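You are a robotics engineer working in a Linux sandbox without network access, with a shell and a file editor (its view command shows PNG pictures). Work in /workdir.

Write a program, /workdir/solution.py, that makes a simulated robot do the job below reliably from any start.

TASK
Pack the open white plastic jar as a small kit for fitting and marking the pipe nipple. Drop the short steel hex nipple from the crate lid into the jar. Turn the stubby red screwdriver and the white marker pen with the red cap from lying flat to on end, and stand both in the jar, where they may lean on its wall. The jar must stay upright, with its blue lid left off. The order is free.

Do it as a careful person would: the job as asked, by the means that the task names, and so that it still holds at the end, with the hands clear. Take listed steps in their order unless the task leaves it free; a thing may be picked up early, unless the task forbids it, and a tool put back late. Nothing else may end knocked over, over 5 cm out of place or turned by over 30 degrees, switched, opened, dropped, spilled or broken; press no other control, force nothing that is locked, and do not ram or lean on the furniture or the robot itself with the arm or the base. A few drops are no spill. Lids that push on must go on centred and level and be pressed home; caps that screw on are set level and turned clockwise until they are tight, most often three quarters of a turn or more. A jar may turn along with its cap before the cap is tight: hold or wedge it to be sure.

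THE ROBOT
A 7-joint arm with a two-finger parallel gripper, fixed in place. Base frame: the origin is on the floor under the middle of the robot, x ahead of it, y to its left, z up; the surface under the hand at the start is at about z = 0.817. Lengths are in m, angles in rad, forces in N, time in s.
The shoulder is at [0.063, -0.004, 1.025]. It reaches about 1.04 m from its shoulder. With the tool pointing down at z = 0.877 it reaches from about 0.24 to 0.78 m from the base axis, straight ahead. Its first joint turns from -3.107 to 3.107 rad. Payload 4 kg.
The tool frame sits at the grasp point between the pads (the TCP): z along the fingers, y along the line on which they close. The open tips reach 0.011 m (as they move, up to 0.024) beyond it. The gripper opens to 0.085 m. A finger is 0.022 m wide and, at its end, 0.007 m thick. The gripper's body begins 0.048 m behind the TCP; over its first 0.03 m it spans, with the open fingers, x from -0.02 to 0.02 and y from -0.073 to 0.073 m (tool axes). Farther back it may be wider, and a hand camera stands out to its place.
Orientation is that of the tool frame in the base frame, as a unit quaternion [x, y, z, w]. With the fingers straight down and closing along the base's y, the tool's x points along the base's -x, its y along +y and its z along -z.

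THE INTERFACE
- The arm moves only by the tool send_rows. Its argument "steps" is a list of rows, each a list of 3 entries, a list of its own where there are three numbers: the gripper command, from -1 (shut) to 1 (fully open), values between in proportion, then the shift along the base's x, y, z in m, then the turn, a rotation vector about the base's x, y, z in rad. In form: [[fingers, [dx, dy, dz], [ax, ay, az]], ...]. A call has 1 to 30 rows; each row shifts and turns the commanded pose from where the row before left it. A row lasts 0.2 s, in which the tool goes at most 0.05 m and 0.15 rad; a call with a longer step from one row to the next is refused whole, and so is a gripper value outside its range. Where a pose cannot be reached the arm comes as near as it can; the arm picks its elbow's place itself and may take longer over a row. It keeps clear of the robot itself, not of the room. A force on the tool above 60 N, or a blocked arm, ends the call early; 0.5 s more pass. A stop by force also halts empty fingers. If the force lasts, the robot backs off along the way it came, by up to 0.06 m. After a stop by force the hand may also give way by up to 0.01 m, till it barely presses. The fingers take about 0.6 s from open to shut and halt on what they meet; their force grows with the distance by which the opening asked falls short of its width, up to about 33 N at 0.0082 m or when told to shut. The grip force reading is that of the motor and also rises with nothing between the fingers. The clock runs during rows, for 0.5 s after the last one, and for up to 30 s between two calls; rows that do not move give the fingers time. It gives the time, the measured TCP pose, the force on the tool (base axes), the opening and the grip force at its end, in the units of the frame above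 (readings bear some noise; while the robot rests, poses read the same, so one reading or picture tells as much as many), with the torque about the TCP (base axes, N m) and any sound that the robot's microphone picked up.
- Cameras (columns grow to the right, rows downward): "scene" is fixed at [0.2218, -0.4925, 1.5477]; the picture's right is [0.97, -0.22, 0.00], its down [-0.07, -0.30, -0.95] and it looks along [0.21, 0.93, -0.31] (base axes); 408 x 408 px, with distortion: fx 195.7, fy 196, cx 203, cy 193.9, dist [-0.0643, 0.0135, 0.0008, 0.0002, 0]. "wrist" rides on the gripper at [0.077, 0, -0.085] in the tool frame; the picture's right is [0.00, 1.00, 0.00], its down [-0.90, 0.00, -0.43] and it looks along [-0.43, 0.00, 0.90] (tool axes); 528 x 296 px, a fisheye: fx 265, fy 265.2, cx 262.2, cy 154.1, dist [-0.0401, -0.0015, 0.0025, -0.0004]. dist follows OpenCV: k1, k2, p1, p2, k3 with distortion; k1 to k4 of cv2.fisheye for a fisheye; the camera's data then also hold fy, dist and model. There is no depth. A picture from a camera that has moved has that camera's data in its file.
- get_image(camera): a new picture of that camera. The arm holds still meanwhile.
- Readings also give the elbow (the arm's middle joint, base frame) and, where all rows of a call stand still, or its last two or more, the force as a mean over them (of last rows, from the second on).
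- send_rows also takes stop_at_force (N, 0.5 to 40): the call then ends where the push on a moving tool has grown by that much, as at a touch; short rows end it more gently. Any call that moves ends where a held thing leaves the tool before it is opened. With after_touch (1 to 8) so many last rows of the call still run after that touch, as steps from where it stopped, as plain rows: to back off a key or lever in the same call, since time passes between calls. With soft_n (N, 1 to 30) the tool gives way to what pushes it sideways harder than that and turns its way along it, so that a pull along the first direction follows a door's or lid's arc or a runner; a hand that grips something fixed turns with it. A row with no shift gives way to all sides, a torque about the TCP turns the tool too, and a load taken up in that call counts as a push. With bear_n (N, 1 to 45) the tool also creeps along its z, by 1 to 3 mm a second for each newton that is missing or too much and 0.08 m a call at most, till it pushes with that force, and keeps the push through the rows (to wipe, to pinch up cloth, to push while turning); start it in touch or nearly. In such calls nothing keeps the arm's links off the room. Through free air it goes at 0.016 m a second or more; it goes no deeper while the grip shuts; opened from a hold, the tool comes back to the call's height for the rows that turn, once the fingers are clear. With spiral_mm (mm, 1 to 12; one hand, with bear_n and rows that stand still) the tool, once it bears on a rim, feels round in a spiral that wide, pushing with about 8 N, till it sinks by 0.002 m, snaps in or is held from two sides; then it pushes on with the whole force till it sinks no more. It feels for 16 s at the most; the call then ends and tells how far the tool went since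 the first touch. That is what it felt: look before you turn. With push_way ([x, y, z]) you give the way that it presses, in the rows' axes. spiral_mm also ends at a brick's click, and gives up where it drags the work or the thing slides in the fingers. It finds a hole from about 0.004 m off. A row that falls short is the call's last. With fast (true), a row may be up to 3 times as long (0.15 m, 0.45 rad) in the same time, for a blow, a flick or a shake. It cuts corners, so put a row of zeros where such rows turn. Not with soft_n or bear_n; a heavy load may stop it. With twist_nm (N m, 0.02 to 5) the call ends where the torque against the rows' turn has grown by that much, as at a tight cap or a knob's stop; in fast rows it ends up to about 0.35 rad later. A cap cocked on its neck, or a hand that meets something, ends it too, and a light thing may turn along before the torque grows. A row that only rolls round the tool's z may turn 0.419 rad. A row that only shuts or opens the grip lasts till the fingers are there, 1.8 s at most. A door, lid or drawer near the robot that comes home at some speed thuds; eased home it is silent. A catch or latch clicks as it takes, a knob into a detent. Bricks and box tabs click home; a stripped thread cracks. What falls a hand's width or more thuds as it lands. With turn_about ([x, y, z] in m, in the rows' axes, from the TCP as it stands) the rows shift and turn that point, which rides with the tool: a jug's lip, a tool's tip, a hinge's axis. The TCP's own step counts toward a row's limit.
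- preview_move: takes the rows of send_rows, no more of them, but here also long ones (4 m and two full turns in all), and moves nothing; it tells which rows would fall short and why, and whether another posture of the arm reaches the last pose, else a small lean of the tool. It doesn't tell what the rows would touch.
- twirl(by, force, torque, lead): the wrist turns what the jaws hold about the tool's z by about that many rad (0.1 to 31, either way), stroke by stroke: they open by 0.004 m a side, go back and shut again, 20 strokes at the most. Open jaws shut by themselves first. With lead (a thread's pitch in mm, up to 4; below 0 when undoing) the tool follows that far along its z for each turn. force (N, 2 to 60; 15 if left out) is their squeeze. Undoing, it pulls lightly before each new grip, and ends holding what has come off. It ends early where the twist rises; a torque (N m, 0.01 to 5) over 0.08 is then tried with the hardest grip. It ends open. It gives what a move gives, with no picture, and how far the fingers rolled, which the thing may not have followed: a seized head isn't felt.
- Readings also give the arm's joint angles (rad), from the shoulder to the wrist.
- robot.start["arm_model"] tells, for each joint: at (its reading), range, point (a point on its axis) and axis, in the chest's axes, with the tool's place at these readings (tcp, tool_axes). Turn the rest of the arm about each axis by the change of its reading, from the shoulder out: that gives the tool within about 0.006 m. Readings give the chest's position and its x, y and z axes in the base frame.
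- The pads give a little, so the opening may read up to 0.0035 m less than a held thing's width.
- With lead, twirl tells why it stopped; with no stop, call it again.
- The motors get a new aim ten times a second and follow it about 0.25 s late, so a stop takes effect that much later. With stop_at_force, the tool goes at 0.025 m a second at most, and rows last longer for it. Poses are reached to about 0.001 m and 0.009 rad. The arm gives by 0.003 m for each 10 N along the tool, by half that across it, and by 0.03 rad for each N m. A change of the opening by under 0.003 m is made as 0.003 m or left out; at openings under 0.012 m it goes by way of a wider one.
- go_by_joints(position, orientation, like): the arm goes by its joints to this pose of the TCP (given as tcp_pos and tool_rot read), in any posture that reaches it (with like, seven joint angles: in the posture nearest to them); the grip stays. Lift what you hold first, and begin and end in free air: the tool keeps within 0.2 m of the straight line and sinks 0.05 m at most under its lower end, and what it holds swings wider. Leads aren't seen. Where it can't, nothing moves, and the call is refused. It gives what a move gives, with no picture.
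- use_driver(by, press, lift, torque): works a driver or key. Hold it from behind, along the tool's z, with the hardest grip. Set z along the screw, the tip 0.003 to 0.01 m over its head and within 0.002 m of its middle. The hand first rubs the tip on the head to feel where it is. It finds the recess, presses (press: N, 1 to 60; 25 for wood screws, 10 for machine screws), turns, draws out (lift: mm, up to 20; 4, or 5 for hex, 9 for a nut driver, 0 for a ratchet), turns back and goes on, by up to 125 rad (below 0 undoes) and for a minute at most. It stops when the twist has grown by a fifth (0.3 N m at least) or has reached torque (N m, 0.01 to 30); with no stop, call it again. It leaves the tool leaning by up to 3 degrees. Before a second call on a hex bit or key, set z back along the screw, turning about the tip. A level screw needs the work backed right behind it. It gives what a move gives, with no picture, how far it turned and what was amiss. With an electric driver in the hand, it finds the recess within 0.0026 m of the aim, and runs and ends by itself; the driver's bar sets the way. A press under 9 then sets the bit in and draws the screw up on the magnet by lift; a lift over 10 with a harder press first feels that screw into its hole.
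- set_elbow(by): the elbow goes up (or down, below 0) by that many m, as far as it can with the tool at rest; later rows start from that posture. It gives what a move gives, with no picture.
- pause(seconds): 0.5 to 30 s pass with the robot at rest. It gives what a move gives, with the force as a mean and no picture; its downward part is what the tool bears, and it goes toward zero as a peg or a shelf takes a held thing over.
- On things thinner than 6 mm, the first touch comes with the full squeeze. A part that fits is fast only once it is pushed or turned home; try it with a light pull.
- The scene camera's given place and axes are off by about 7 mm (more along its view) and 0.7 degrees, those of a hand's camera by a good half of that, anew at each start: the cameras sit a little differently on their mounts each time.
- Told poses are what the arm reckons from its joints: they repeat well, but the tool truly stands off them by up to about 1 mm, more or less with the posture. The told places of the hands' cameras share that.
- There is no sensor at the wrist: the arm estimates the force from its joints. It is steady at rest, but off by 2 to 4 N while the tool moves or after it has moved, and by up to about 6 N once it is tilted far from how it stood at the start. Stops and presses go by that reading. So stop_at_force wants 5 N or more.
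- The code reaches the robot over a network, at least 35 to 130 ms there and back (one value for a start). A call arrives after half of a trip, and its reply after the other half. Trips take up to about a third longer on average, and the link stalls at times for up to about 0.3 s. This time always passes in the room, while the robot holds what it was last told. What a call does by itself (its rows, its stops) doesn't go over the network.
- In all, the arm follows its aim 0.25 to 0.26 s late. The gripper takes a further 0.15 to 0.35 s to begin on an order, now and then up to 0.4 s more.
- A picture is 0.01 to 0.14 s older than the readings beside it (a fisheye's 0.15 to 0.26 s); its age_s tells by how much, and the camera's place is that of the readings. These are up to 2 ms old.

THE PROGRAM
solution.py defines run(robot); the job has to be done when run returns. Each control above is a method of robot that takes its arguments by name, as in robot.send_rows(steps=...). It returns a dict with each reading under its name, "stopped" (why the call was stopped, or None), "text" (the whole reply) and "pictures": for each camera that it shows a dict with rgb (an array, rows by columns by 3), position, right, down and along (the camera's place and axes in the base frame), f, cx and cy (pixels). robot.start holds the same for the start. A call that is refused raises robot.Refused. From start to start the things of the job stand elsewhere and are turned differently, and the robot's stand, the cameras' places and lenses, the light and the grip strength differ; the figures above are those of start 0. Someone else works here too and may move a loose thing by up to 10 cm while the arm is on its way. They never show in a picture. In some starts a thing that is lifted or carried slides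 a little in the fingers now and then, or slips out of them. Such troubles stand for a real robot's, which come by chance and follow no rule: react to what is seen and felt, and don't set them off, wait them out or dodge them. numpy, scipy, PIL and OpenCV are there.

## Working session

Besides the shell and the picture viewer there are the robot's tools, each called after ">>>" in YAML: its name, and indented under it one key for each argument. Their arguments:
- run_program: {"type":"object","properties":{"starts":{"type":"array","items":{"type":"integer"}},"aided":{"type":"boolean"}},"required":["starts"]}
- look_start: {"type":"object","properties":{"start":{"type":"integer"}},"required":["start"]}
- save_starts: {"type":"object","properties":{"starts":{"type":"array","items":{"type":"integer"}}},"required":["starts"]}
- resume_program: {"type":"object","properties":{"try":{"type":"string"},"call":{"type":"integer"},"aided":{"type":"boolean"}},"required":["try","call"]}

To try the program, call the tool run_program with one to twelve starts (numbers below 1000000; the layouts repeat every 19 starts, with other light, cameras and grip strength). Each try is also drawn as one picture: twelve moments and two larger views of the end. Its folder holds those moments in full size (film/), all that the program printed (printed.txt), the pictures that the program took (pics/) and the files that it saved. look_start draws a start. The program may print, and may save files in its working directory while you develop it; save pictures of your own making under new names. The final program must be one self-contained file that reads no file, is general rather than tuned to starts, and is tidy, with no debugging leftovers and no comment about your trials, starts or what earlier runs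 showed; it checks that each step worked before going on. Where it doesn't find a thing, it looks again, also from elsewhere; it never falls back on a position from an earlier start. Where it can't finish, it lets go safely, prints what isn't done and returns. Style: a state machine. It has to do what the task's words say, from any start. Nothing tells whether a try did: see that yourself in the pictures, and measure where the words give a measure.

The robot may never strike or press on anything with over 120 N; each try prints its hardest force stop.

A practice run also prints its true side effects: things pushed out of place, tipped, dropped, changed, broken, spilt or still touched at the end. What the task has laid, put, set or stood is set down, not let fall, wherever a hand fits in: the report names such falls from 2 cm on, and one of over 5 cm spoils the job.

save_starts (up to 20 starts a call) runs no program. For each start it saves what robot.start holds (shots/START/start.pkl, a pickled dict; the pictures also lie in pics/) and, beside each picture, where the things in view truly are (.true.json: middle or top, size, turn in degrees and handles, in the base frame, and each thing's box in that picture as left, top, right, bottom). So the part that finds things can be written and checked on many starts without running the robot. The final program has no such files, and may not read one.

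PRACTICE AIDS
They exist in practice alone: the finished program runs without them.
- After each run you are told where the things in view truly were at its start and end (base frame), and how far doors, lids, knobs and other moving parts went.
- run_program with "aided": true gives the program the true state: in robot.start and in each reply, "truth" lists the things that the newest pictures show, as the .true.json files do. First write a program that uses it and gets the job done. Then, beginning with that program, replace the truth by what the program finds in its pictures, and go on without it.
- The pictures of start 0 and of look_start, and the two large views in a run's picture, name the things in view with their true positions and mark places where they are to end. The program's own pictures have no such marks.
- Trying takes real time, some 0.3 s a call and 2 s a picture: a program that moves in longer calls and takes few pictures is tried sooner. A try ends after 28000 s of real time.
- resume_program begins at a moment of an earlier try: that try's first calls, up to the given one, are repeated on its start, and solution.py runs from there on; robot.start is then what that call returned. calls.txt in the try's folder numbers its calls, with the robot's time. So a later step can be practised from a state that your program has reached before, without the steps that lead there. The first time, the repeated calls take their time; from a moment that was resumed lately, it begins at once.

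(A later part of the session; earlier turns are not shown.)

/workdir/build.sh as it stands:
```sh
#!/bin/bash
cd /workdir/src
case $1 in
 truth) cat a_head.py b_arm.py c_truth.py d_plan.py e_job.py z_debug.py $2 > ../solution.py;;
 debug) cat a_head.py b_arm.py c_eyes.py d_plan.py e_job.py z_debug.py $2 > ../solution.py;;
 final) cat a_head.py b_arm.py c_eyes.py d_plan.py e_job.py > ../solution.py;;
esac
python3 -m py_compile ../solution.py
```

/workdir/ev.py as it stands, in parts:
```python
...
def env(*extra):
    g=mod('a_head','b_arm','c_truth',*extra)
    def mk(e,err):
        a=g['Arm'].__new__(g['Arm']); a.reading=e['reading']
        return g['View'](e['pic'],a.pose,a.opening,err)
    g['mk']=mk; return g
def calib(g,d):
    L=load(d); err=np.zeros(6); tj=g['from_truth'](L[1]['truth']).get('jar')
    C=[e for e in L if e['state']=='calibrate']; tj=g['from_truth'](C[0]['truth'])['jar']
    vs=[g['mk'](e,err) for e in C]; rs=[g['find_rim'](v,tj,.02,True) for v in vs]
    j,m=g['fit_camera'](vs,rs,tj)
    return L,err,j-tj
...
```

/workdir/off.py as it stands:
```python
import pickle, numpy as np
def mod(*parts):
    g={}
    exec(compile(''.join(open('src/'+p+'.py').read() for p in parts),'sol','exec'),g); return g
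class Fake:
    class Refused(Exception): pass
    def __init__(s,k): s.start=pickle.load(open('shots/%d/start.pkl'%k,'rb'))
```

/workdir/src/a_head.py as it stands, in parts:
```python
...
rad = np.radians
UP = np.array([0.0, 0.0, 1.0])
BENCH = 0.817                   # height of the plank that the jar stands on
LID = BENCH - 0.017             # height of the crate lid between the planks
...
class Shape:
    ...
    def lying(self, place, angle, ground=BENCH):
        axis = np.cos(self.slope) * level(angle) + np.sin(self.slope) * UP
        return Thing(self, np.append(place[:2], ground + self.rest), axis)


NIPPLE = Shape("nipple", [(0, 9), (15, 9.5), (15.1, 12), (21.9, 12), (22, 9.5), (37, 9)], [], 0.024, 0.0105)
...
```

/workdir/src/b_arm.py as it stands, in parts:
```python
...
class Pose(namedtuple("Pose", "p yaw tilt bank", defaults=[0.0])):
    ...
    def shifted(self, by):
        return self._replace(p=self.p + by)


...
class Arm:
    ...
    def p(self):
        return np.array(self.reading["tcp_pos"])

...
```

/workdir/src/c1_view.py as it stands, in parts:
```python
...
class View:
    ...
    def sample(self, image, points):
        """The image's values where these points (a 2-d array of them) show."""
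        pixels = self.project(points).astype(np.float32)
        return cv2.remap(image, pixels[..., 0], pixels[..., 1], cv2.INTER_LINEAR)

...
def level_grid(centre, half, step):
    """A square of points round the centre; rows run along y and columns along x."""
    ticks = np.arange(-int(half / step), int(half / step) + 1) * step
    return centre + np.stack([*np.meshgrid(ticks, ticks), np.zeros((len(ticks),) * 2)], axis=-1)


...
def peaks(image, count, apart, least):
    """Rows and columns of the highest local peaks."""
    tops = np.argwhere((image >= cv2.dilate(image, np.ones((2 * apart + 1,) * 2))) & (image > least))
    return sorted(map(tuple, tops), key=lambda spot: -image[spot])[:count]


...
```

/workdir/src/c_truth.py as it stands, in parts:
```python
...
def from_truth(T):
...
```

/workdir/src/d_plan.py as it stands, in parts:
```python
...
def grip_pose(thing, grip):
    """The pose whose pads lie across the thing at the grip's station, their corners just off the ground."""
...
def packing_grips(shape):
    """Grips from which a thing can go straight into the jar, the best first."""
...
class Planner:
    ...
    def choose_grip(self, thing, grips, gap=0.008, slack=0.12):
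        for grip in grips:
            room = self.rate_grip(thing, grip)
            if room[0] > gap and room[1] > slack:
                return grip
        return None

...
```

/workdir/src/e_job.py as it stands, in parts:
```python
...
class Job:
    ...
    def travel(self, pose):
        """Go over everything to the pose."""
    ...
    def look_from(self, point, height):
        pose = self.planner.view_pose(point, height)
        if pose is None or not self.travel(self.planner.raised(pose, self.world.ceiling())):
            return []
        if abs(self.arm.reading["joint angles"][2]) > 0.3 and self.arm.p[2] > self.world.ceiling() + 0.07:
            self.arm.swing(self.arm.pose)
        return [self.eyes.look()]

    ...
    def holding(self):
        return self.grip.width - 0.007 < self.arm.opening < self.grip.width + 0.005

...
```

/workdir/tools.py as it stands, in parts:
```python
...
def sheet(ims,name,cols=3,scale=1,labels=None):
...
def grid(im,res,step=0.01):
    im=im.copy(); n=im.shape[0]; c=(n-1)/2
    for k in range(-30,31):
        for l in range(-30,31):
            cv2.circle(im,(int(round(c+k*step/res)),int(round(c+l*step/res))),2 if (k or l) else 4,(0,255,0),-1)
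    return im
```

View /workdir/tmp/a.png

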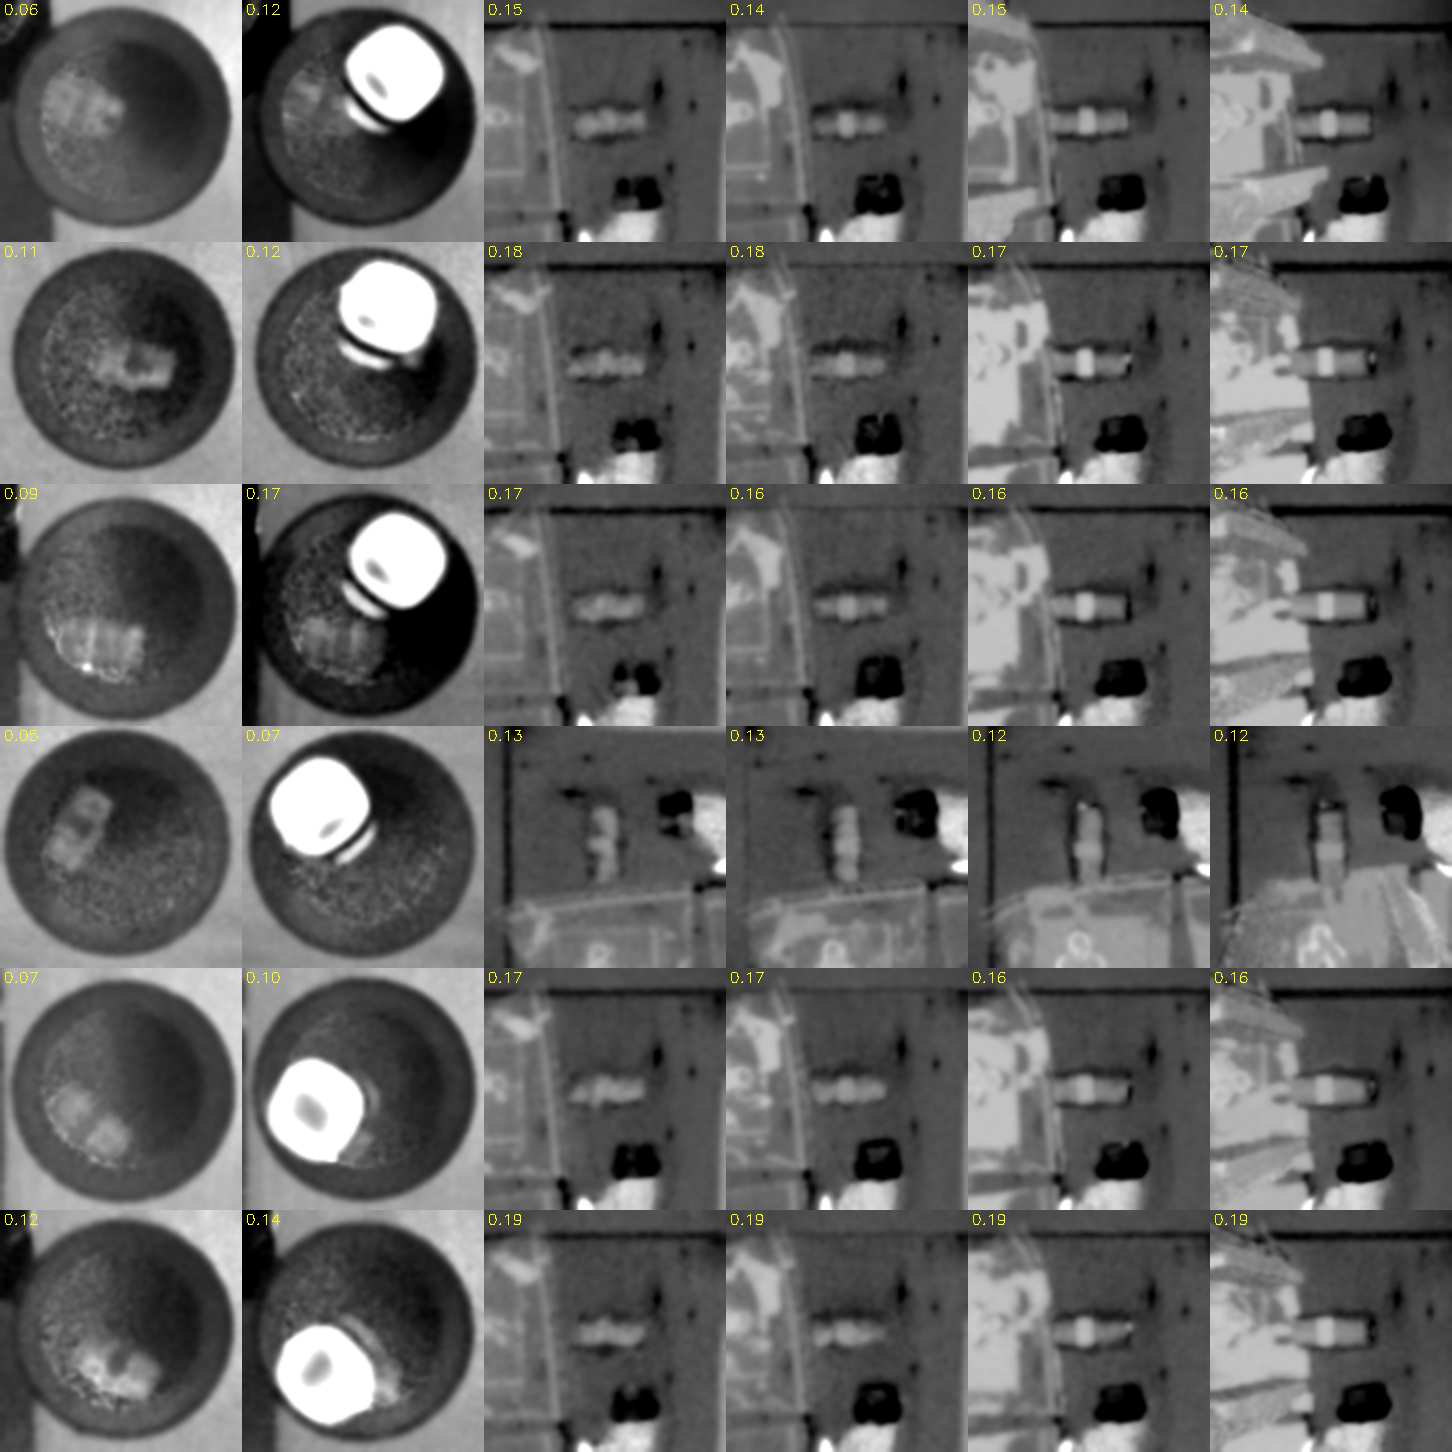

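```bash
cd /workdir && cat > src/c3_nipple.py <<'EOF'


# ------------------------------------------------------------------ finding the nipple

def box_means(image, angle, boxes):
    """For each pixel, the image's means over boxes (along, across, half length, half width) set at that angle."""
    size = max(image.shape) * 3 // 2
    turn = cv2.getRotationMatrix2D(np.divide(image.shape[::-1], 2), np.degrees(angle), 1)
    turn[:, 2] += size / 2 - np.divide(image.shape[::-1], 2)
    turned = cv2.warpAffine(image, turn, (size, size), borderMode=cv2.BORDER_REPLICATE)
    means = {half: cv2.blur(turned, (2 * half[0] + 1, 2 * half[1] + 1)) for half in {box[2:] for box in boxes}}
    return np.array([cv2.warpAffine(means[box[2:]], turn + [(0, 0, box[0]), (0, 0, box[1])], image.shape[::-1],
                                    flags=cv2.INTER_NEAREST | cv2.WARP_INVERSE_MAP) for box in boxes])


def nipple_scores(view, grid, angles):
    """How well a nipple fits each heading and point of a 1 mm grid.

    Steel mirrors the grey ceiling along its top and the warm wood down its flanks.
    """
    rgb = cv2.GaussianBlur(view.sample(view.rgb, grid), (0, 0), 0.8) + 8
    hidden = 1 - view.sample(view.free, grid)
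    cool = np.log(2 * rgb[..., 2] / (rgb[..., 0] + rgb[..., 1]))
    light = np.log(rgb.mean(axis=2))
    top = [(-10, 0, 6, 3), (10, 0, 6, 3), (0, 0, 2, 4)]
    flanks = [(u, v, 6, 2) for u in (-10, 10) for v in (-11, 11)]
    ends = [(-24, 0, 2, 3), (24, 0, 2, 3)]
    scores = []
    for angle in angles:
        c = box_means(cool, angle, top + flanks + ends)
        l = box_means(light, angle, top + flanks)
        h = box_means(hidden, angle, [(0, 0, 18, 9)])[0]
        steel, wood = c[:3].mean(axis=0), c[3:7].mean(axis=0)
        across = (c[:3].min(axis=0) + steel - c[3:7].max(axis=0) - wood) / 2
        along = steel - (c[7:].mean(axis=0) + c[7:].max(axis=0)) / 2
        shade = l[:2].mean(axis=0) - l[3:].mean(axis=0)
        scores.append(np.array([across, along, shade, l[2]-l[:2].mean(axis=0), steel, wood, l[3:].mean(axis=0),h]))
    return np.array(scores)
EOF
cat > tmp/t11.py <<'EOF'
import sys; sys.path.insert(0,'.')
from ev import *
g=env('c1_view','c2_rod','c3_nipple'); globals().update(g)
np.set_printoptions(precision=3,suppress=True,linewidth=200)
ims=[];lab=[]
A=rad(np.arange(0,180,15))
for d in sorted(glob.glob('runs/015*')):
    L,err,dj=calib(g,d); print(d)
    E=[e for e in L if e['state'] in('locate','pick') and e['shape']=='nipple'][:5]
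    for k,e in enumerate(E):
        v=mk(e,err); T=from_truth(e['truth'])[NIPPLE]; t0=time.process_time()
        c=v.origin*(1,1,0)+(LID+.017)*UP
        P=level_grid(c,.25,.001)
        S=nipple_scores(v,P,A); s=np.minimum(S[:,0],S[:,0]*.6+S[:,1]*.5)*(S[:,7]<.01)*(S[:,2]>-.8)*(S[:,2]<.4)
        b=s.max(0); out=[]
        for sp in peaks(b,4,10,0.0):
            a=s[:,sp[0],sp[1]].argmax(); off=(P[sp]-T.centre-dj)[:2]*1000
            print('  ',k,'TRUE ' if np.linalg.norm(off)<10 else 'false','%.3f'%b[sp],off.round(0),np.degrees(A[a]).round(),S[a,:,sp[0],sp[1]])
            if k in(0,1):
                Q=level_grid(P[sp],.04,.0005); ims.append(v.sample(v.rgb,Q).astype(np.uint8)); lab.append('%.3f'%b[sp])
    print(time.process_time()-t0)
sheet(ims,'tmp/a.png',8,1,lab)
EOF
python3 tmp/t11.py
```

```text
runs/015_start2
   0 false 0.211 [-302.  492.] 150.0 [0.211 0.234 0.385 0.034 0.67  0.213 4.25  0.008]
   0 false 0.138 [-228.  182.] 165.0 [ 0.138  0.122  0.372  0.033 -0.024 -0.2    4.822  0.   ]
   0 false 0.083 [-251.  185.] 0.0 [ 0.139 -0.     0.397 -0.024 -0.011 -0.16   4.825  0.   ]
   0 false 0.051 [-460.  192.] 105.0 [ 0.051  0.077 -0.012 -0.011  0.029 -0.084  4.609  0.   ]
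   1 false 0.262 [211.  23.] 15.0 [ 0.262  0.226 -0.024  0.005  0.251 -0.205  4.399  0.004]
   1 false 0.245 [174.  22.] 165.0 [ 0.26   0.177 -0.179 -0.046  0.242 -0.233  4.584  0.   ]
   1 false 0.221 [104.  20.] 0.0 [ 0.31   0.069 -0.207 -0.001  0.283 -0.363  4.699  0.   ]
   1 false 0.220 [116.  21.] 15.0 [ 0.253  0.136 -0.163 -0.016  0.258 -0.3    4.654  0.   ]
   2 false 0.210 [97. 86.] 15.0 [ 0.21   0.262 -0.458  0.026  0.402  0.087  4.927  0.   ]
   2 false 0.203 [103.  17.] 0.0 [ 0.256  0.099 -0.178  0.027  0.298 -0.258  4.767  0.   ]
   2 false 0.196 [124.  17.] 15.0 [ 0.206  0.144 -0.059 -0.02   0.234 -0.225  4.684  0.   ]
   2 false 0.196 [124.  18.] 15.0 [ 0.206  0.144 -0.059 -0.02   0.234 -0.225  4.684  0.   ]
   3 false 0.252 [99. 87.] 15.0 [ 0.252  0.273 -0.495 -0.004  0.435  0.084  4.878  0.   ]
   3 false 0.248 [105.  18.] 0.0 [ 0.306  0.128 -0.216  0.026  0.345 -0.312  4.634  0.   ]
   3 false 0.234 [125.  19.] 15.0 [ 0.257  0.16  -0.162 -0.018  0.268 -0.295  4.597  0.   ]
   3 false 0.234 [126.  19.] 15.0 [ 0.257  0.16  -0.162 -0.018  0.268 -0.295  4.597  0.   ]
   4 false 0.255 [105.  19.] 0.0 [ 0.258  0.199 -0.154  0.01   0.252 -0.304  4.594  0.009]
   4 false 0.199 [98. 86.] 15.0 [ 0.199  0.282 -0.426  0.031  0.387  0.08   4.837  0.   ]
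   4 false 0.199 [99. 86.] 15.0 [ 0.199  0.282 -0.426  0.031  0.387  0.08   4.837  0.   ]
   4 false 0.117 [-9. 66.] 165.0 [ 0.12   0.091 -0.012  0.066  0.096 -0.095  4.731  0.004]
1.0465501469999996
runs/015_start3
   0 false 0.440 [-12.  66.] 90.0 [ 0.44   0.615  0.048 -0.052  0.414 -0.159  4.408  0.   ]
   0 false 0.282 [-104.  331.] 0.0 [ 0.29   0.216 -0.076 -0.316 -0.191 -0.57   4.85   0.   ]
   0 false 0.214 [-67. 332.] 150.0 [ 0.223  0.16   0.05  -0.429 -0.235 -0.501  4.65   0.   ]
   0 false 0.213 [93. 26.] 15.0 [ 0.249  0.127 -0.212 -0.021  0.304 -0.197  4.487  0.   ]
   1 false 0.263 [207.  21.] 15.0 [ 0.267  0.206 -0.078  0.014  0.2   -0.266  4.339  0.009]
   1 false 0.259 [172.  21.] 165.0 [ 0.269  0.194 -0.181 -0.01   0.191 -0.283  4.481  0.   ]
   1 false 0.238 [103.  19.] 0.0 [ 0.311  0.104 -0.209  0.003  0.257 -0.385  4.665  0.   ]
   1 false 0.179 [97. 90.] 15.0 [ 0.179  0.224 -0.406 -0.004  0.309  0.027  4.921  0.   ]
   2 false 0.219 [121.  16.] 15.0 [ 0.219  0.176 -0.096  0.006  0.206 -0.303  4.51   0.   ]
   2 false 0.216 [103.  15.] 0.0 [ 0.27   0.11  -0.168  0.015  0.266 -0.308  4.578  0.   ]
   2 false 0.174 [139.  86.] 15.0 [ 0.184  0.127 -0.468 -0.052  0.296  0.034  4.944  0.   ]
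   2 false 0.166 [100.  86.] 15.0 [ 0.166  0.265 -0.373 -0.028  0.307  0.037  4.811  0.   ]
   3 false 0.212 [90. 15.] 75.0 [ 0.255  0.119 -0.487 -0.005  0.332 -0.216  5.009  0.   ]
   3 false 0.155 [100.  87.] 0.0 [ 0.155  0.202 -0.323  0.027  0.324  0.056  4.938  0.   ]
   3 false 0.121 [-12.  65.] 75.0 [ 0.121  0.224  0.047  0.122  0.056 -0.11   4.938  0.   ]
   3 false 0.116 [ 90. 177.] 135.0 [ 0.116  0.172  0.004 -0.039  0.134 -0.001  5.076  0.   ]
   4 false 0.261 [89. 15.] 75.0 [ 0.339  0.116 -0.031 -0.008  0.284 -0.257  4.398  0.009]
   4 false 0.101 [-28. 252.] 105.0 [ 0.136  0.039  0.367  0.011 -0.147 -0.397  4.355  0.   ]
   4 false 0.099 [ 89. 169.] 135.0 [ 0.099  0.162  0.038 -0.046  0.12  -0.004  4.994  0.   ]
   4 false 0.090 [91. 80.] 165.0 [ 0.09   0.227 -0.138 -0.114  0.199  0.02   5.     0.   ]
1.4794319169999994
runs/015_start5
   0 false 0.250 [196.  24.] 15.0 [ 0.266  0.181 -0.126 -0.009  0.213 -0.244  4.571  0.007]
   0 false 0.243 [156.  23.] 15.0 [ 0.289  0.14  -0.213 -0.039  0.23  -0.245  4.64   0.   ]
   0 false 0.238 [130.  23.] 15.0 [ 0.281  0.138 -0.296 -0.006  0.234 -0.285  4.778  0.   ]
   0 false 0.216 [100.  22.] 15.0 [ 0.261  0.119 -0.158  0.001  0.265 -0.278  4.733  0.   ]
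   1 false 0.277 [190.  23.] 15.0 [ 0.277  0.246 -0.128 -0.018  0.231 -0.24   4.562  0.007]
   1 false 0.258 [172.  23.] 165.0 [ 0.278  0.182 -0.16  -0.064  0.245 -0.214  4.604  0.   ]
   1 false 0.212 [96. 90.] 15.0 [ 0.212  0.218 -0.471  0.018  0.35   0.051  4.959  0.   ]
   1 false 0.201 [103.  21.] 0.0 [ 0.27   0.078 -0.199  0.013  0.256 -0.316  4.757  0.   ]
   2 false 0.203 [104.  16.] 0.0 [ 0.257  0.097 -0.18   0.029  0.276 -0.276  4.767  0.   ]
   2 false 0.192 [119.  17.] 15.0 [ 0.21   0.133 -0.064 -0.012  0.23  -0.244  4.678  0.   ]
   2 false 0.186 [98. 85.] 0.0 [ 0.209  0.121 -0.478  0.054  0.363  0.058  4.954  0.   ]
   2 false 0.162 [150.  18.] 15.0 [ 0.162  0.139  0.031  0.102  0.178 -0.16   4.691  0.   ]
   3 false 0.209 [92. 18.] 60.0 [ 0.21   0.167 -0.047 -0.068  0.34  -0.133  4.635  0.008]
   3 false 0.209 [92. 19.] 60.0 [ 0.21   0.167 -0.047 -0.068  0.34  -0.133  4.635  0.008]
   3 false 0.199 [97. 87.] 0.0 [ 0.199  0.4   -0.47  -0.045  0.392  0.059  5.027  0.004]
   3 false 0.131 [82.  1.] 150.0 [ 0.131  0.116 -0.076  0.098 -0.034 -0.308  5.219  0.   ]
   4 false 0.128 [93. 75.] 60.0 [ 0.128  0.309  0.172 -0.173  0.283  0.055  4.532  0.01 ]
   4 false 0.117 [88. 44.] 75.0 [ 0.117  0.177  0.231 -0.061  0.291  0.065  4.269  0.003]
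   4 false 0.103 [ 88. 171.] 135.0 [ 0.103  0.167  0.04  -0.034  0.128 -0.002  5.165  0.   ]
   4 false 0.103 [ 88. 172.] 135.0 [ 0.103  0.167  0.04  -0.034  0.128 -0.002  5.165  0.   ]
1.25357232
runs/015_start6
   0 false 0.265 [  21. -199.] 105.0 [ 0.271  0.204 -0.151  0.02   0.218 -0.25   4.458  0.   ]
   0 false 0.256 [  20. -132.] 105.0 [ 0.256  0.207 -0.172 -0.031  0.228 -0.301  4.594  0.   ]
   0 false 0.251 [  21. -180.] 75.0 [ 0.263  0.186 -0.188 -0.027  0.214 -0.254  4.527  0.   ]
   0 false 0.243 [  19. -103.] 90.0 [ 0.315  0.108 -0.218  0.022  0.328 -0.327  4.673  0.   ]
   1 false 0.255 [  21. -180.] 105.0 [ 0.255  0.223 -0.152 -0.009  0.212 -0.21   4.602  0.   ]
   1 false 0.233 [  19. -115.] 105.0 [ 0.236  0.183 -0.149 -0.029  0.242 -0.304  4.751  0.   ]
   1 false 0.191 [  90. -157.] 75.0 [ 0.191  0.154 -0.45  -0.108  0.297  0.039  5.197  0.   ]
   1 false 0.191 [ 89. -99.] 105.0 [ 0.191  0.23  -0.395 -0.001  0.354  0.067  5.065  0.   ]
   2 false 0.204 [  14. -104.] 90.0 [ 0.25   0.107 -0.14   0.029  0.255 -0.297  4.759  0.   ]
   2 false 0.187 [  85. -141.] 105.0 [ 0.234  0.094 -0.486  0.02   0.298  0.032  5.147  0.   ]
   2 false 0.175 [ 84. -96.] 105.0 [ 0.175  0.244 -0.383  0.013  0.364  0.082  4.983  0.   ]
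   2 false 0.159 [  85. -114.] 105.0 [ 0.167  0.117 -0.318 -0.036  0.337  0.099  4.938  0.   ]
   3 false 0.211 [ 16. -90.] 165.0 [ 0.262  0.107 -0.33  -0.001  0.371 -0.156  4.856  0.   ]
   3 false 0.128 [ -2. -82.] 60.0 [ 0.129  0.101 -0.06   0.05  -0.001 -0.276  5.164  0.   ]
   3 false 0.109 [178. -89.] 45.0 [ 0.109  0.159 -0.005 -0.011  0.167  0.044  5.134  0.   ]
   3 false 0.106 [ 79. -97.] 135.0 [ 0.106  0.311 -0.05   0.047  0.297  0.1    4.78   0.008]
   4 false 0.126 [ 39. -87.] 165.0 [ 0.126  0.249  0.372 -0.062  0.295  0.071  4.197  0.009]
   4 false 0.126 [ 40. -87.] 165.0 [ 0.126  0.249  0.372 -0.062  0.295  0.071  4.197  0.009]
   4 false 0.118 [ 73. -93.] 150.0 [ 0.118  0.262  0.241 -0.04   0.266  0.087  4.533  0.01 ]
   4 false 0.118 [ 73. -92.] 150.0 [ 0.118  0.262  0.241 -0.04   0.266  0.087  4.533  0.01 ]
0.9465826499999999
runs/015_start7
   0 false 0.422 [-13.  66.] 105.0 [ 0.422  0.611  0.028  0.009  0.42  -0.135  4.403  0.   ]
   0 false 0.284 [-107.  329.] 165.0 [ 0.284  0.241 -0.247 -0.571 -0.184 -0.547  4.921  0.   ]
   0 false 0.246 [-68. 329.] 150.0 [ 0.247  0.195 -0.005 -0.395 -0.21  -0.52   4.642  0.   ]
   0 false 0.227 [92. 30.] 15.0 [ 0.227  0.184 -0.183 -0.027  0.339 -0.099  4.439  0.   ]
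   1 false 0.265 [194.  21.] 15.0 [ 0.265  0.214 -0.161 -0.002  0.217 -0.237  4.499  0.003]
   1 false 0.246 [176.  21.] 165.0 [ 0.265  0.175 -0.172 -0.046  0.206 -0.251  4.527  0.   ]
   1 false 0.231 [104.  19.] 0.0 [ 0.307  0.094 -0.213  0.015  0.272 -0.366  4.715  0.   ]
   1 false 0.176 [98. 88.] 15.0 [ 0.176  0.148 -0.353  0.025  0.312  0.061  4.919  0.   ]
   2 false 0.208 [103.  15.] 0.0 [ 0.26   0.104 -0.176  0.026  0.265 -0.291  4.729  0.   ]
   2 false 0.197 [117.  16.] 15.0 [ 0.205  0.149 -0.08   0.004  0.219 -0.264  4.632  0.   ]
   2 false 0.163 [141.  85.] 15.0 [ 0.174  0.117 -0.486 -0.027  0.284  0.047  5.104  0.007]
   2 false 0.160 [99. 85.] 15.0 [ 0.16   0.252 -0.358 -0.021  0.312  0.046  4.941  0.   ]
   3 false 0.202 [93. 19.] 60.0 [ 0.202  0.163 -0.217 -0.029  0.34  -0.105  4.687  0.   ]
   3 false 0.144 [100.  88.] 15.0 [ 0.144  0.291 -0.312 -0.045  0.289  0.037  4.937  0.   ]
   3 false 0.131 [82.  0.] 150.0 [ 0.131  0.11  -0.084  0.074 -0.037 -0.309  5.095  0.   ]
   3 false 0.110 [-12.  65.] 75.0 [ 0.11   0.221  0.048  0.154  0.055 -0.096  4.843  0.   ]
   4 false 0.188 [88. 16.] 75.0 [ 0.266  0.057  0.078 -0.061  0.247 -0.235  4.315  0.009]
   4 false 0.104 [ 90. 173.] 135.0 [ 0.104  0.165  0.037 -0.087  0.136  0.006  4.919  0.   ]
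   4 false 0.104 [ 90. 174.] 135.0 [ 0.104  0.165  0.037 -0.087  0.136  0.006  4.919  0.   ]
   4 false 0.094 [97. 77.] 60.0 [ 0.094  0.15   0.263 -0.059  0.225  0.062  4.355  0.01 ]
0.9146311329999968
runs/015_start8
   0 false 0.306 [-11.  66.] 90.0 [ 0.306  0.423  0.256 -0.013  0.21  -0.194  4.334  0.   ]
   0 false 0.276 [-69. 332.] 150.0 [ 0.288  0.207  0.152 -0.382 -0.181 -0.535  4.555  0.   ]
   0 false 0.271 [-107.  334.] 165.0 [ 0.282  0.203 -0.159  0.028 -0.23  -0.596  4.774  0.   ]
   0 false 0.244 [97. 26.] 15.0 [ 0.257  0.178 -0.234  0.018  0.272 -0.26   4.428  0.   ]
   1 false 0.257 [203.  21.] 15.0 [ 0.257  0.217 -0.142 -0.045  0.188 -0.28   4.341  0.005]
   1 false 0.247 [179.  22.] 165.0 [ 0.264  0.176 -0.191 -0.035  0.199 -0.255  4.4    0.   ]
   1 false 0.224 [103.  19.] 0.0 [ 0.291  0.099 -0.212  0.018  0.243 -0.382  4.513  0.   ]
   1 false 0.213 [118.  20.] 15.0 [ 0.235  0.145 -0.183 -0.028  0.203 -0.329  4.486  0.   ]
   2 false 0.206 [126.  17.] 15.0 [ 0.215  0.154 -0.121 -0.036  0.193 -0.279  4.548  0.   ]
   2 false 0.202 [160.  17.] 15.0 [ 0.202  0.162 -0.04   0.054  0.131 -0.281  4.588  0.   ]
   2 false 0.201 [104.  16.] 0.0 [ 0.263  0.086 -0.185  0.025  0.251 -0.331  4.584  0.   ]
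   2 false 0.164 [98. 85.] 0.0 [ 0.185  0.105 -0.409  0.021  0.311  0.038  4.815  0.   ]
   3 false 0.205 [97. 21.] 45.0 [ 0.205  0.216 -0.203 -0.003  0.331 -0.087  4.48   0.001]
   3 false 0.167 [104.  87.] 0.0 [ 0.167  0.274 -0.347  0.009  0.33   0.055  4.718  0.   ]
   3 false 0.122 [81. -1.] 150.0 [ 0.122  0.103 -0.054  0.097 -0.074 -0.334  4.972  0.   ]
   3 false 0.122 [81. -0.] 150.0 [ 0.122  0.103 -0.054  0.097 -0.074 -0.334  4.972  0.   ]
   4 false 0.211 [91. 17.] 75.0 [ 0.246  0.127 -0.233  0.002  0.27  -0.209  4.339  0.   ]
   4 false 0.162 [97. 81.] 165.0 [ 0.162  0.268 -0.269  0.003  0.239  0.025  4.749  0.007]
   4 false 0.119 [81.  0.] 150.0 [ 0.119  0.103 -0.126  0.179 -0.082 -0.314  4.765  0.   ]
   4 false 0.107 [ 89. 171.] 135.0 [ 0.107  0.158  0.02  -0.025  0.106 -0.025  4.866  0.   ]
0.9072882949999936
```

View /workdir/tmp/a.png

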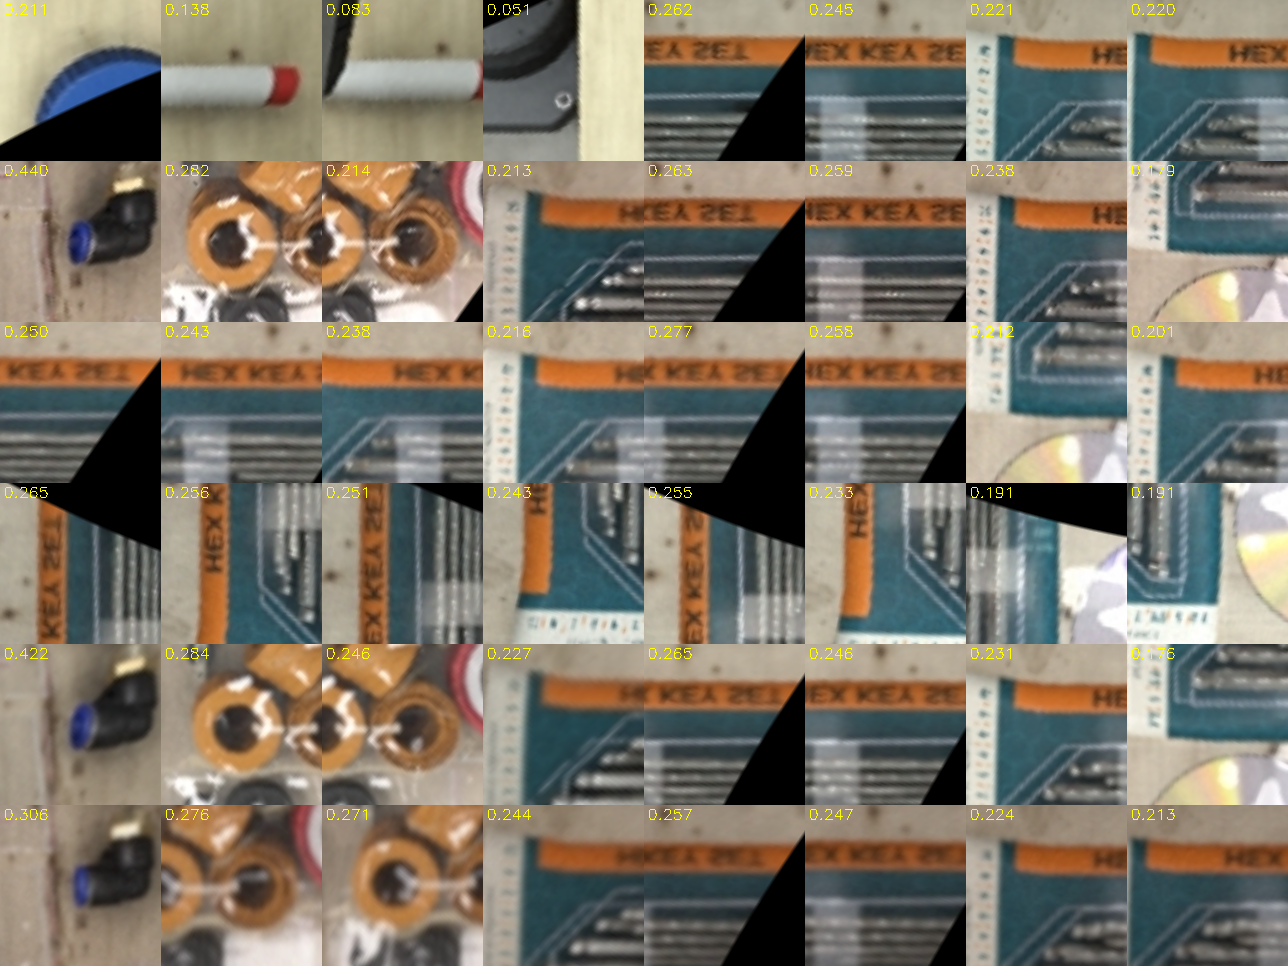

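```bash
cd /workdir && cat > src/x_collect.py <<'EOF'

def _resume(job):
    rng=np.random.default_rng(int(abs(job.arm.p[0])*1e6+job.arm.robot.start['pictures']['wrist']['f']*1000))
    S=dict(k=0,home=None)
    spots=[(.055,0,LID),(0,-.10,BENCH),(-.03,.1,LID),(.03,-.025,LID),(-.05,-.025,LID),(-.25,-.13,BENCH),(0,0,LID)]
    def scan():
        t=job.world.things[NIPPLE]
        for _ in range(2): job.look_from(t.centre+(*rng.uniform(-.13,.13,2),0),BENCH+.28)
        return job.plan
    def move():
        t=job.world.things[NIPPLE]
        if not job.holding(): return job.lost
        if S['home'] is None: S['home']=t.centre.copy(); S['R']=np.eye(2) if t.centre[1]>0 else np.array([[0,1],[-1,0]])
        if S['k']>=len(spots): return job.finish
        x,y,z=spots[S['k']]; S['k']+=1
        for _ in range(60):
            lay=NIPPLE.lying(S['home'][:2]+S['R']@(x,y),rng.uniform(0,2*np.pi),z)
            if job.planner.choose_grip(lay,[job.grip],.005,.1) and job.planner.choose_grip(lay,packing_grips(NIPPLE),.005,.12): break
        job.travel(grip_pose(lay,job.grip).shifted(.04*UP))
        job.tries[NIPPLE]=0
        return job.set_down if job.holding() else job.lost
    loc=job.locate
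    def locate():
        n=loc(); return scan if n==job.plan else n
    job.locate=locate; job.carry=move; job.ORDER=(NIPPLE,)
    return job.survey
EOF
./build.sh truth x_collect.py
```

```text
(no output)
```

>>> run_program:
  starts: [9,11,25,13]
  aided: true

```text
start 9: the program ran to its end; ended at 353 s after 227 calls; force stops 0; side effects: small oring was pushed out of place; flange gasket was pushed out of place; flange oring was pushed out of place; cover oring was pushed out of place; small oring was pushed out of place; small oring was pushed out of place; picture: runs/016_start9/film.png
truly, at the start (base frame, m): steel hex nipple middle [0.732, 0.231, 0.81], turned 88.0 degrees; white parts jar middle [0.351, 0.32, 0.861], turned 1.0 degrees; stubby screwdriver middle [0.513, 0.271, 0.833], turned 126.0 degrees; marker pen middle [0.461, 0.42, 0.826], turned -90.0 degrees
truly, at the end (base frame, m): steel hex nipple middle [0.402, 0.138, 1.015], turned 114.0 degrees; white parts jar middle [0.351, 0.32, 0.861], turned 1.0 degrees; stubby screwdriver middle [0.513, 0.271, 0.833], turned 126.0 degrees; marker pen middle [0.461, 0.42, 0.826], turned -90.0 degrees; 45 mm O-ring middle [0.608, 0.272, 0.833], turned -103.0 degrees; 9 x 16 x 3.5 mm stem seal middle [0.602, 0.266, 0.818], turned -133.0 degrees; flat flange gasket middle [0.602, 0.268, 0.819], turned -113.0 degrees; 53 mm O-ring middle [0.602, 0.272, 0.822], turned -107.0 degrees; o-ring bag middle [0.626, 0.263, 0.818]; 14 mm O-ring middle [0.623, 0.245, 0.802], turned -10.0 degrees; small o-ring bag middle [0.637, 0.258, 0.814]; marker cap middle [0.409, 0.419, 0.825], turned -90.0 degrees; 14 mm O-ring middle [0.643, 0.263, 0.802], turned 127.0 degrees;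 14 mm O-ring middle [0.664, 0.261, 0.813], turned 33.0 degrees; 28 x 50 x 5 mm rod seal middle [0.628, 0.347, 0.804], turned -90.0 degrees; adjustable spanner middle [0.64, -0.04, 0.808], turned -65.0 degrees
, 0.827] hd=-156 pitch=0
[226 351s cpu0.0] move 
Not packed: nipple.
[227 353s cpu0.0] finish 



                                                                                                                                                                                                                                                                                                                                                                                                                                                                                                                                                                                                                                                                                                                                                                                                                                                                                                                                                                                                                                                                                                                                                                                                                                                                                                                                                                                                                                                                                                                                                                                                                                                                                                                                                                                                                                                                                                                                                                                                                                                                                                                                                                            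                                                                                                                                                                                                                                                                                                                    .

start 11: the program ran to its end; ended at 420 s after 301 calls; force stops 0; side effects: none; picture: runs/016_start11/film.png
truly, at the start (base frame, m): steel hex nipple middle [0.632, 0.281, 0.81], turned 88.0 degrees; white parts jar middle [0.272, 0.215, 0.861], turned -131.0 degrees; stubby screwdriver middle [0.399, 0.241, 0.833], turned -174.0 degrees; marker pen middle [0.361, 0.47, 0.826], turned -90.0 degrees; 53 mm O-ring middle [0.516, 0.283, 0.804], turned -90.0 degrees; 45 mm O-ring middle [0.524, 0.296, 0.808], turned -90.0 degrees; flat flange gasket middle [0.517, 0.285, 0.801], turned -90.0 degrees; 9 x 16 x 3.5 mm stem seal middle [0.522, 0.291, 0.803], turned -90.0 degrees; o-ring bag middle [0.545, 0.285, 0.804]; small o-ring bag middle [0.57, 0.285, 0.802]; 46 mm O-ring middle [0.549, 0.399, 0.815], turned -91.0 degrees; 28 x 50 x 7 mm rod seal middle [0.546, 0.393, 0.81], turned -90.0 degrees; 28 x 50 x 5 mm rod seal middle [0.528, 0.397, 0.804], turned -90.0 degrees; rod seal bag middle [0.546, 0.387, 0.805]; grey rubber washer middle [0.534, 0.395, 0.801], turned -90.0 degrees; push-in elbow middle [0.639, 0.333, 0.812], turned 177.0 degrees
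truly, at the end (base frame, m): steel hex nipple middle [0.662, 0.256, 0.81], turned 130.0 degrees; white parts jar middle [0.272, 0.215, 0.861], turned -131.0 degrees; stubby screwdriver middle [0.399, 0.241, 0.833], turned -174.0 degrees; marker pen middle [0.361, 0.47, 0.826], turned -90.0 degrees; push-in elbow middle [0.641, 0.334, 0.812], turned -180.0 degrees; small o-ring bag middle [0.57, 0.285, 0.802]; 14 mm O-ring middle [0.564, 0.285, 0.802], turned -90.0 degrees; o-ring bag middle [0.545, 0.285, 0.804]; 45 mm O-ring middle [0.524, 0.296, 0.808], turned -90.0 degrees; 53 mm O-ring middle [0.516, 0.283, 0.804], turned -90.0 degrees; flat flange gasket middle [0.517, 0.285, 0.801], turned -90.0 degrees; 46 mm O-ring middle [0.547, 0.398, 0.815], turned -91.0 degrees; rod seal bag middle [0.546, 0.387, 0.804]; 28 x 50 x 7 mm rod seal middle [0.544, 0.393, 0.81], turned -90.0 degrees; 5 mm hex key middle [0.836, 0.335, 0.818], turned -89.0 degrees; clear blister cover middle [0.832, 0.332, 0.814], turned -90.0 degrees
k  at nip c=[0.662, 0.256, 0.81] hd=-140 pitch=0
Not packed: nipple.
[301 420s cpu0.0] finish 



                                                                                                                                                                                                                                                                                                                                                                                                                                                                                                                                                                                                                                                                                                                                                                                                                                                                                                                                                                                                                                                                                                                                                                                                                                                                                                         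                                                                                                                                                                                                                                                                                                                                                                                                                                                                                                                                                                                                                                                                                                                                                                                                                                                                                                                                                                                                                                                                                                                                                                                       .

start 25: the program ran to its end; ended at 378 s after 236 calls; force stops 0; side effects: small oring was pushed out of place; small oring was pushed out of place; hex nipple is still touched; picture: runs/016_start25/film.png
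truly, at the start (base frame, m): steel hex nipple middle [0.182, -0.632, 0.81], turned -2.0 degrees; white parts jar middle [0.282, -0.286, 0.861], turned -95.0 degrees; stubby screwdriver middle [0.089, -0.242, 0.833], turned 58.0 degrees; marker pen middle [0.37, -0.361, 0.826], turned 180.0 degrees; marker cap middle [0.369, -0.309, 0.825], turned 180.0 degrees
truly, at the end (base frame, m): steel hex nipple middle [0.182, -0.632, 1.015], turned 43.0 degrees; white parts jar middle [0.282, -0.286, 0.861], turned -95.0 degrees; stubby screwdriver middle [0.089, -0.242, 0.833], turned 58.0 degrees; marker pen middle [0.37, -0.361, 0.826], turned 180.0 degrees; push-in elbow middle [0.236, -0.64, 0.812], turned 91.0 degrees; small o-ring bag middle [0.188, -0.559, 0.804]; 14 mm O-ring middle [0.17, -0.558, 0.802], turned -35.0 degrees; o-ring bag middle [0.182, -0.54, 0.805]; 9 x 16 x 3.5 mm stem seal middle [0.181, -0.524, 0.805], turned -140.0 degrees; 45 mm O-ring middle [0.184, -0.517, 0.808], turned 179.0 degrees; 53 mm O-ring middle [0.173, -0.511, 0.804], turned -172.0 degrees; 46 mm O-ring middle [0.299, -0.548, 0.815], turned 180.0 degrees; flat flange gasket middle [0.174, -0.511, 0.801], turned -166.0 degrees; 28 x 50 x 7 mm rod seal middle [0.293, -0.545, 0.81], turned 180.0 degrees; rod seal bag middle [0.287, -0.546, 0.804]; grey rubber washer middle [0.294, -0.533, 0.801], turned 180.0 degrees
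truly, parts that move: press button slides from 0 (shut) to 6 (open) mm: -0 at the start, -0 to -0 on the way, -0 at the end
32, 0.81] hd=133 pitch=0
[235 376s cpu0.0] move 
Not packed: nipple.
[236 378s cpu0.0] finish 



                                                                                                                                                                                                                                                                                                                                                                                                                                                                                                                                                                                                                                                                                                                                                                                                                                                                                                                                                                                                                                                                                                                                                                                                                                                                                                                                                                                                                                                                                                                                                                                                                                                                                                                                                                                                                                                                                                                                                                                                                                                                                                                                                                                                                                                                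                                                                                                                                                                                                                                .

start 13: the program ran to its end; ended at 377 s after 259 calls; force stops 0; side effects: hex nipple is still touched; picture: runs/016_start13/film.png
truly, at the start (base frame, m): steel hex nipple middle [0.632, 0.181, 0.81], turned 88.0 degrees; white parts jar middle [0.293, 0.247, 0.861], turned -1.0 degrees; stubby screwdriver middle [0.405, 0.205, 0.833], turned -160.0 degrees; marker pen middle [0.361, 0.37, 0.826], turned -90.0 degrees; marker cap middle [0.309, 0.369, 0.825], turned -90.0 degrees; 43 x 59 x 6.5 mm piston seal middle [0.515, 0.376, 0.812], turned -90.0 degrees; 64 mm O-ring middle [0.521, 0.377, 0.817], turned -90.0 degrees; 28 x 50 x 5 mm rod seal middle [0.528, 0.297, 0.804], turned -90.0 degrees; 45 mm O-ring middle [0.524, 0.196, 0.808], turned -90.0 degrees; 53 mm O-ring middle [0.516, 0.183, 0.804], turned -90.0 degrees; grey rubber diaphragm middle [0.517, 0.376, 0.801], turned -90.0 degrees; 42 x 65 x 7 mm piston seal middle [0.523, 0.375, 0.805], turned -90.0 degrees; 46 mm O-ring middle [0.549, 0.299, 0.815], turned -91.0 degrees; flat flange gasket middle [0.517, 0.185, 0.801], turned -90.0 degrees; grey rubber washer middle [0.534, 0.295, 0.801], turned -90.0 degrees; 28 x 50 x 7 mm rod seal middle [0.546, 0.293, 0.81], turned -90.0 degrees
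truly, at the end (base frame, m): steel hex nipple middle [0.632, 0.18, 1.014], turned -36.0 degrees; white parts jar middle [0.293, 0.247, 0.861], turned -1.0 degrees; stubby screwdriver middle [0.405, 0.205, 0.833], turned -160.0 degrees; marker pen middle [0.361, 0.37, 0.826], turned -90.0 degrees; push-in elbow middle [0.642, 0.235, 0.812], turned -177.0 degrees; small o-ring bag middle [0.564, 0.187, 0.805]; 14 mm O-ring middle [0.561, 0.176, 0.802], turned 36.0 degrees; o-ring bag middle [0.539, 0.184, 0.807]; 14 mm O-ring middle [0.547, 0.174, 0.802], turned -31.0 degrees; 45 mm O-ring middle [0.516, 0.195, 0.811], turned -88.0 degrees; 9 x 16 x 3.5 mm stem seal middle [0.511, 0.19, 0.804], turned 28.0 degrees; 53 mm O-ring middle [0.504, 0.179, 0.807], turned -99.0 degrees; flat flange gasket middle [0.511, 0.178, 0.801], turned -92.0 degrees; 46 mm O-ring middle [0.546, 0.299, 0.815], turned -91.0 degrees; rod seal bag middle [0.545, 0.287, 0.804]; 28 x 50 x 7 mm rod seal middle [0.543, 0.294, 0.81], turned -90.0 degrees
.18, 0.81] hd=54 pitch=0
[258 375s cpu0.0] move 
Not packed: nipple.
[259 377s cpu0.0] finish 



                                                                                                                                                                                                                                                                                                                                                                                                                                                                                                                                                                                                                                                                                                                                                                                                                                                                                                                                                                                                                                                                                                                                                                                                                                                                                                       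                                                                                                                                                                                                                                                                                                                                                                                                                                                                                                                                                                                                                                                                                                                                                                                                                                                                                                                                                                                                                                                                                                                                                                                         .
```

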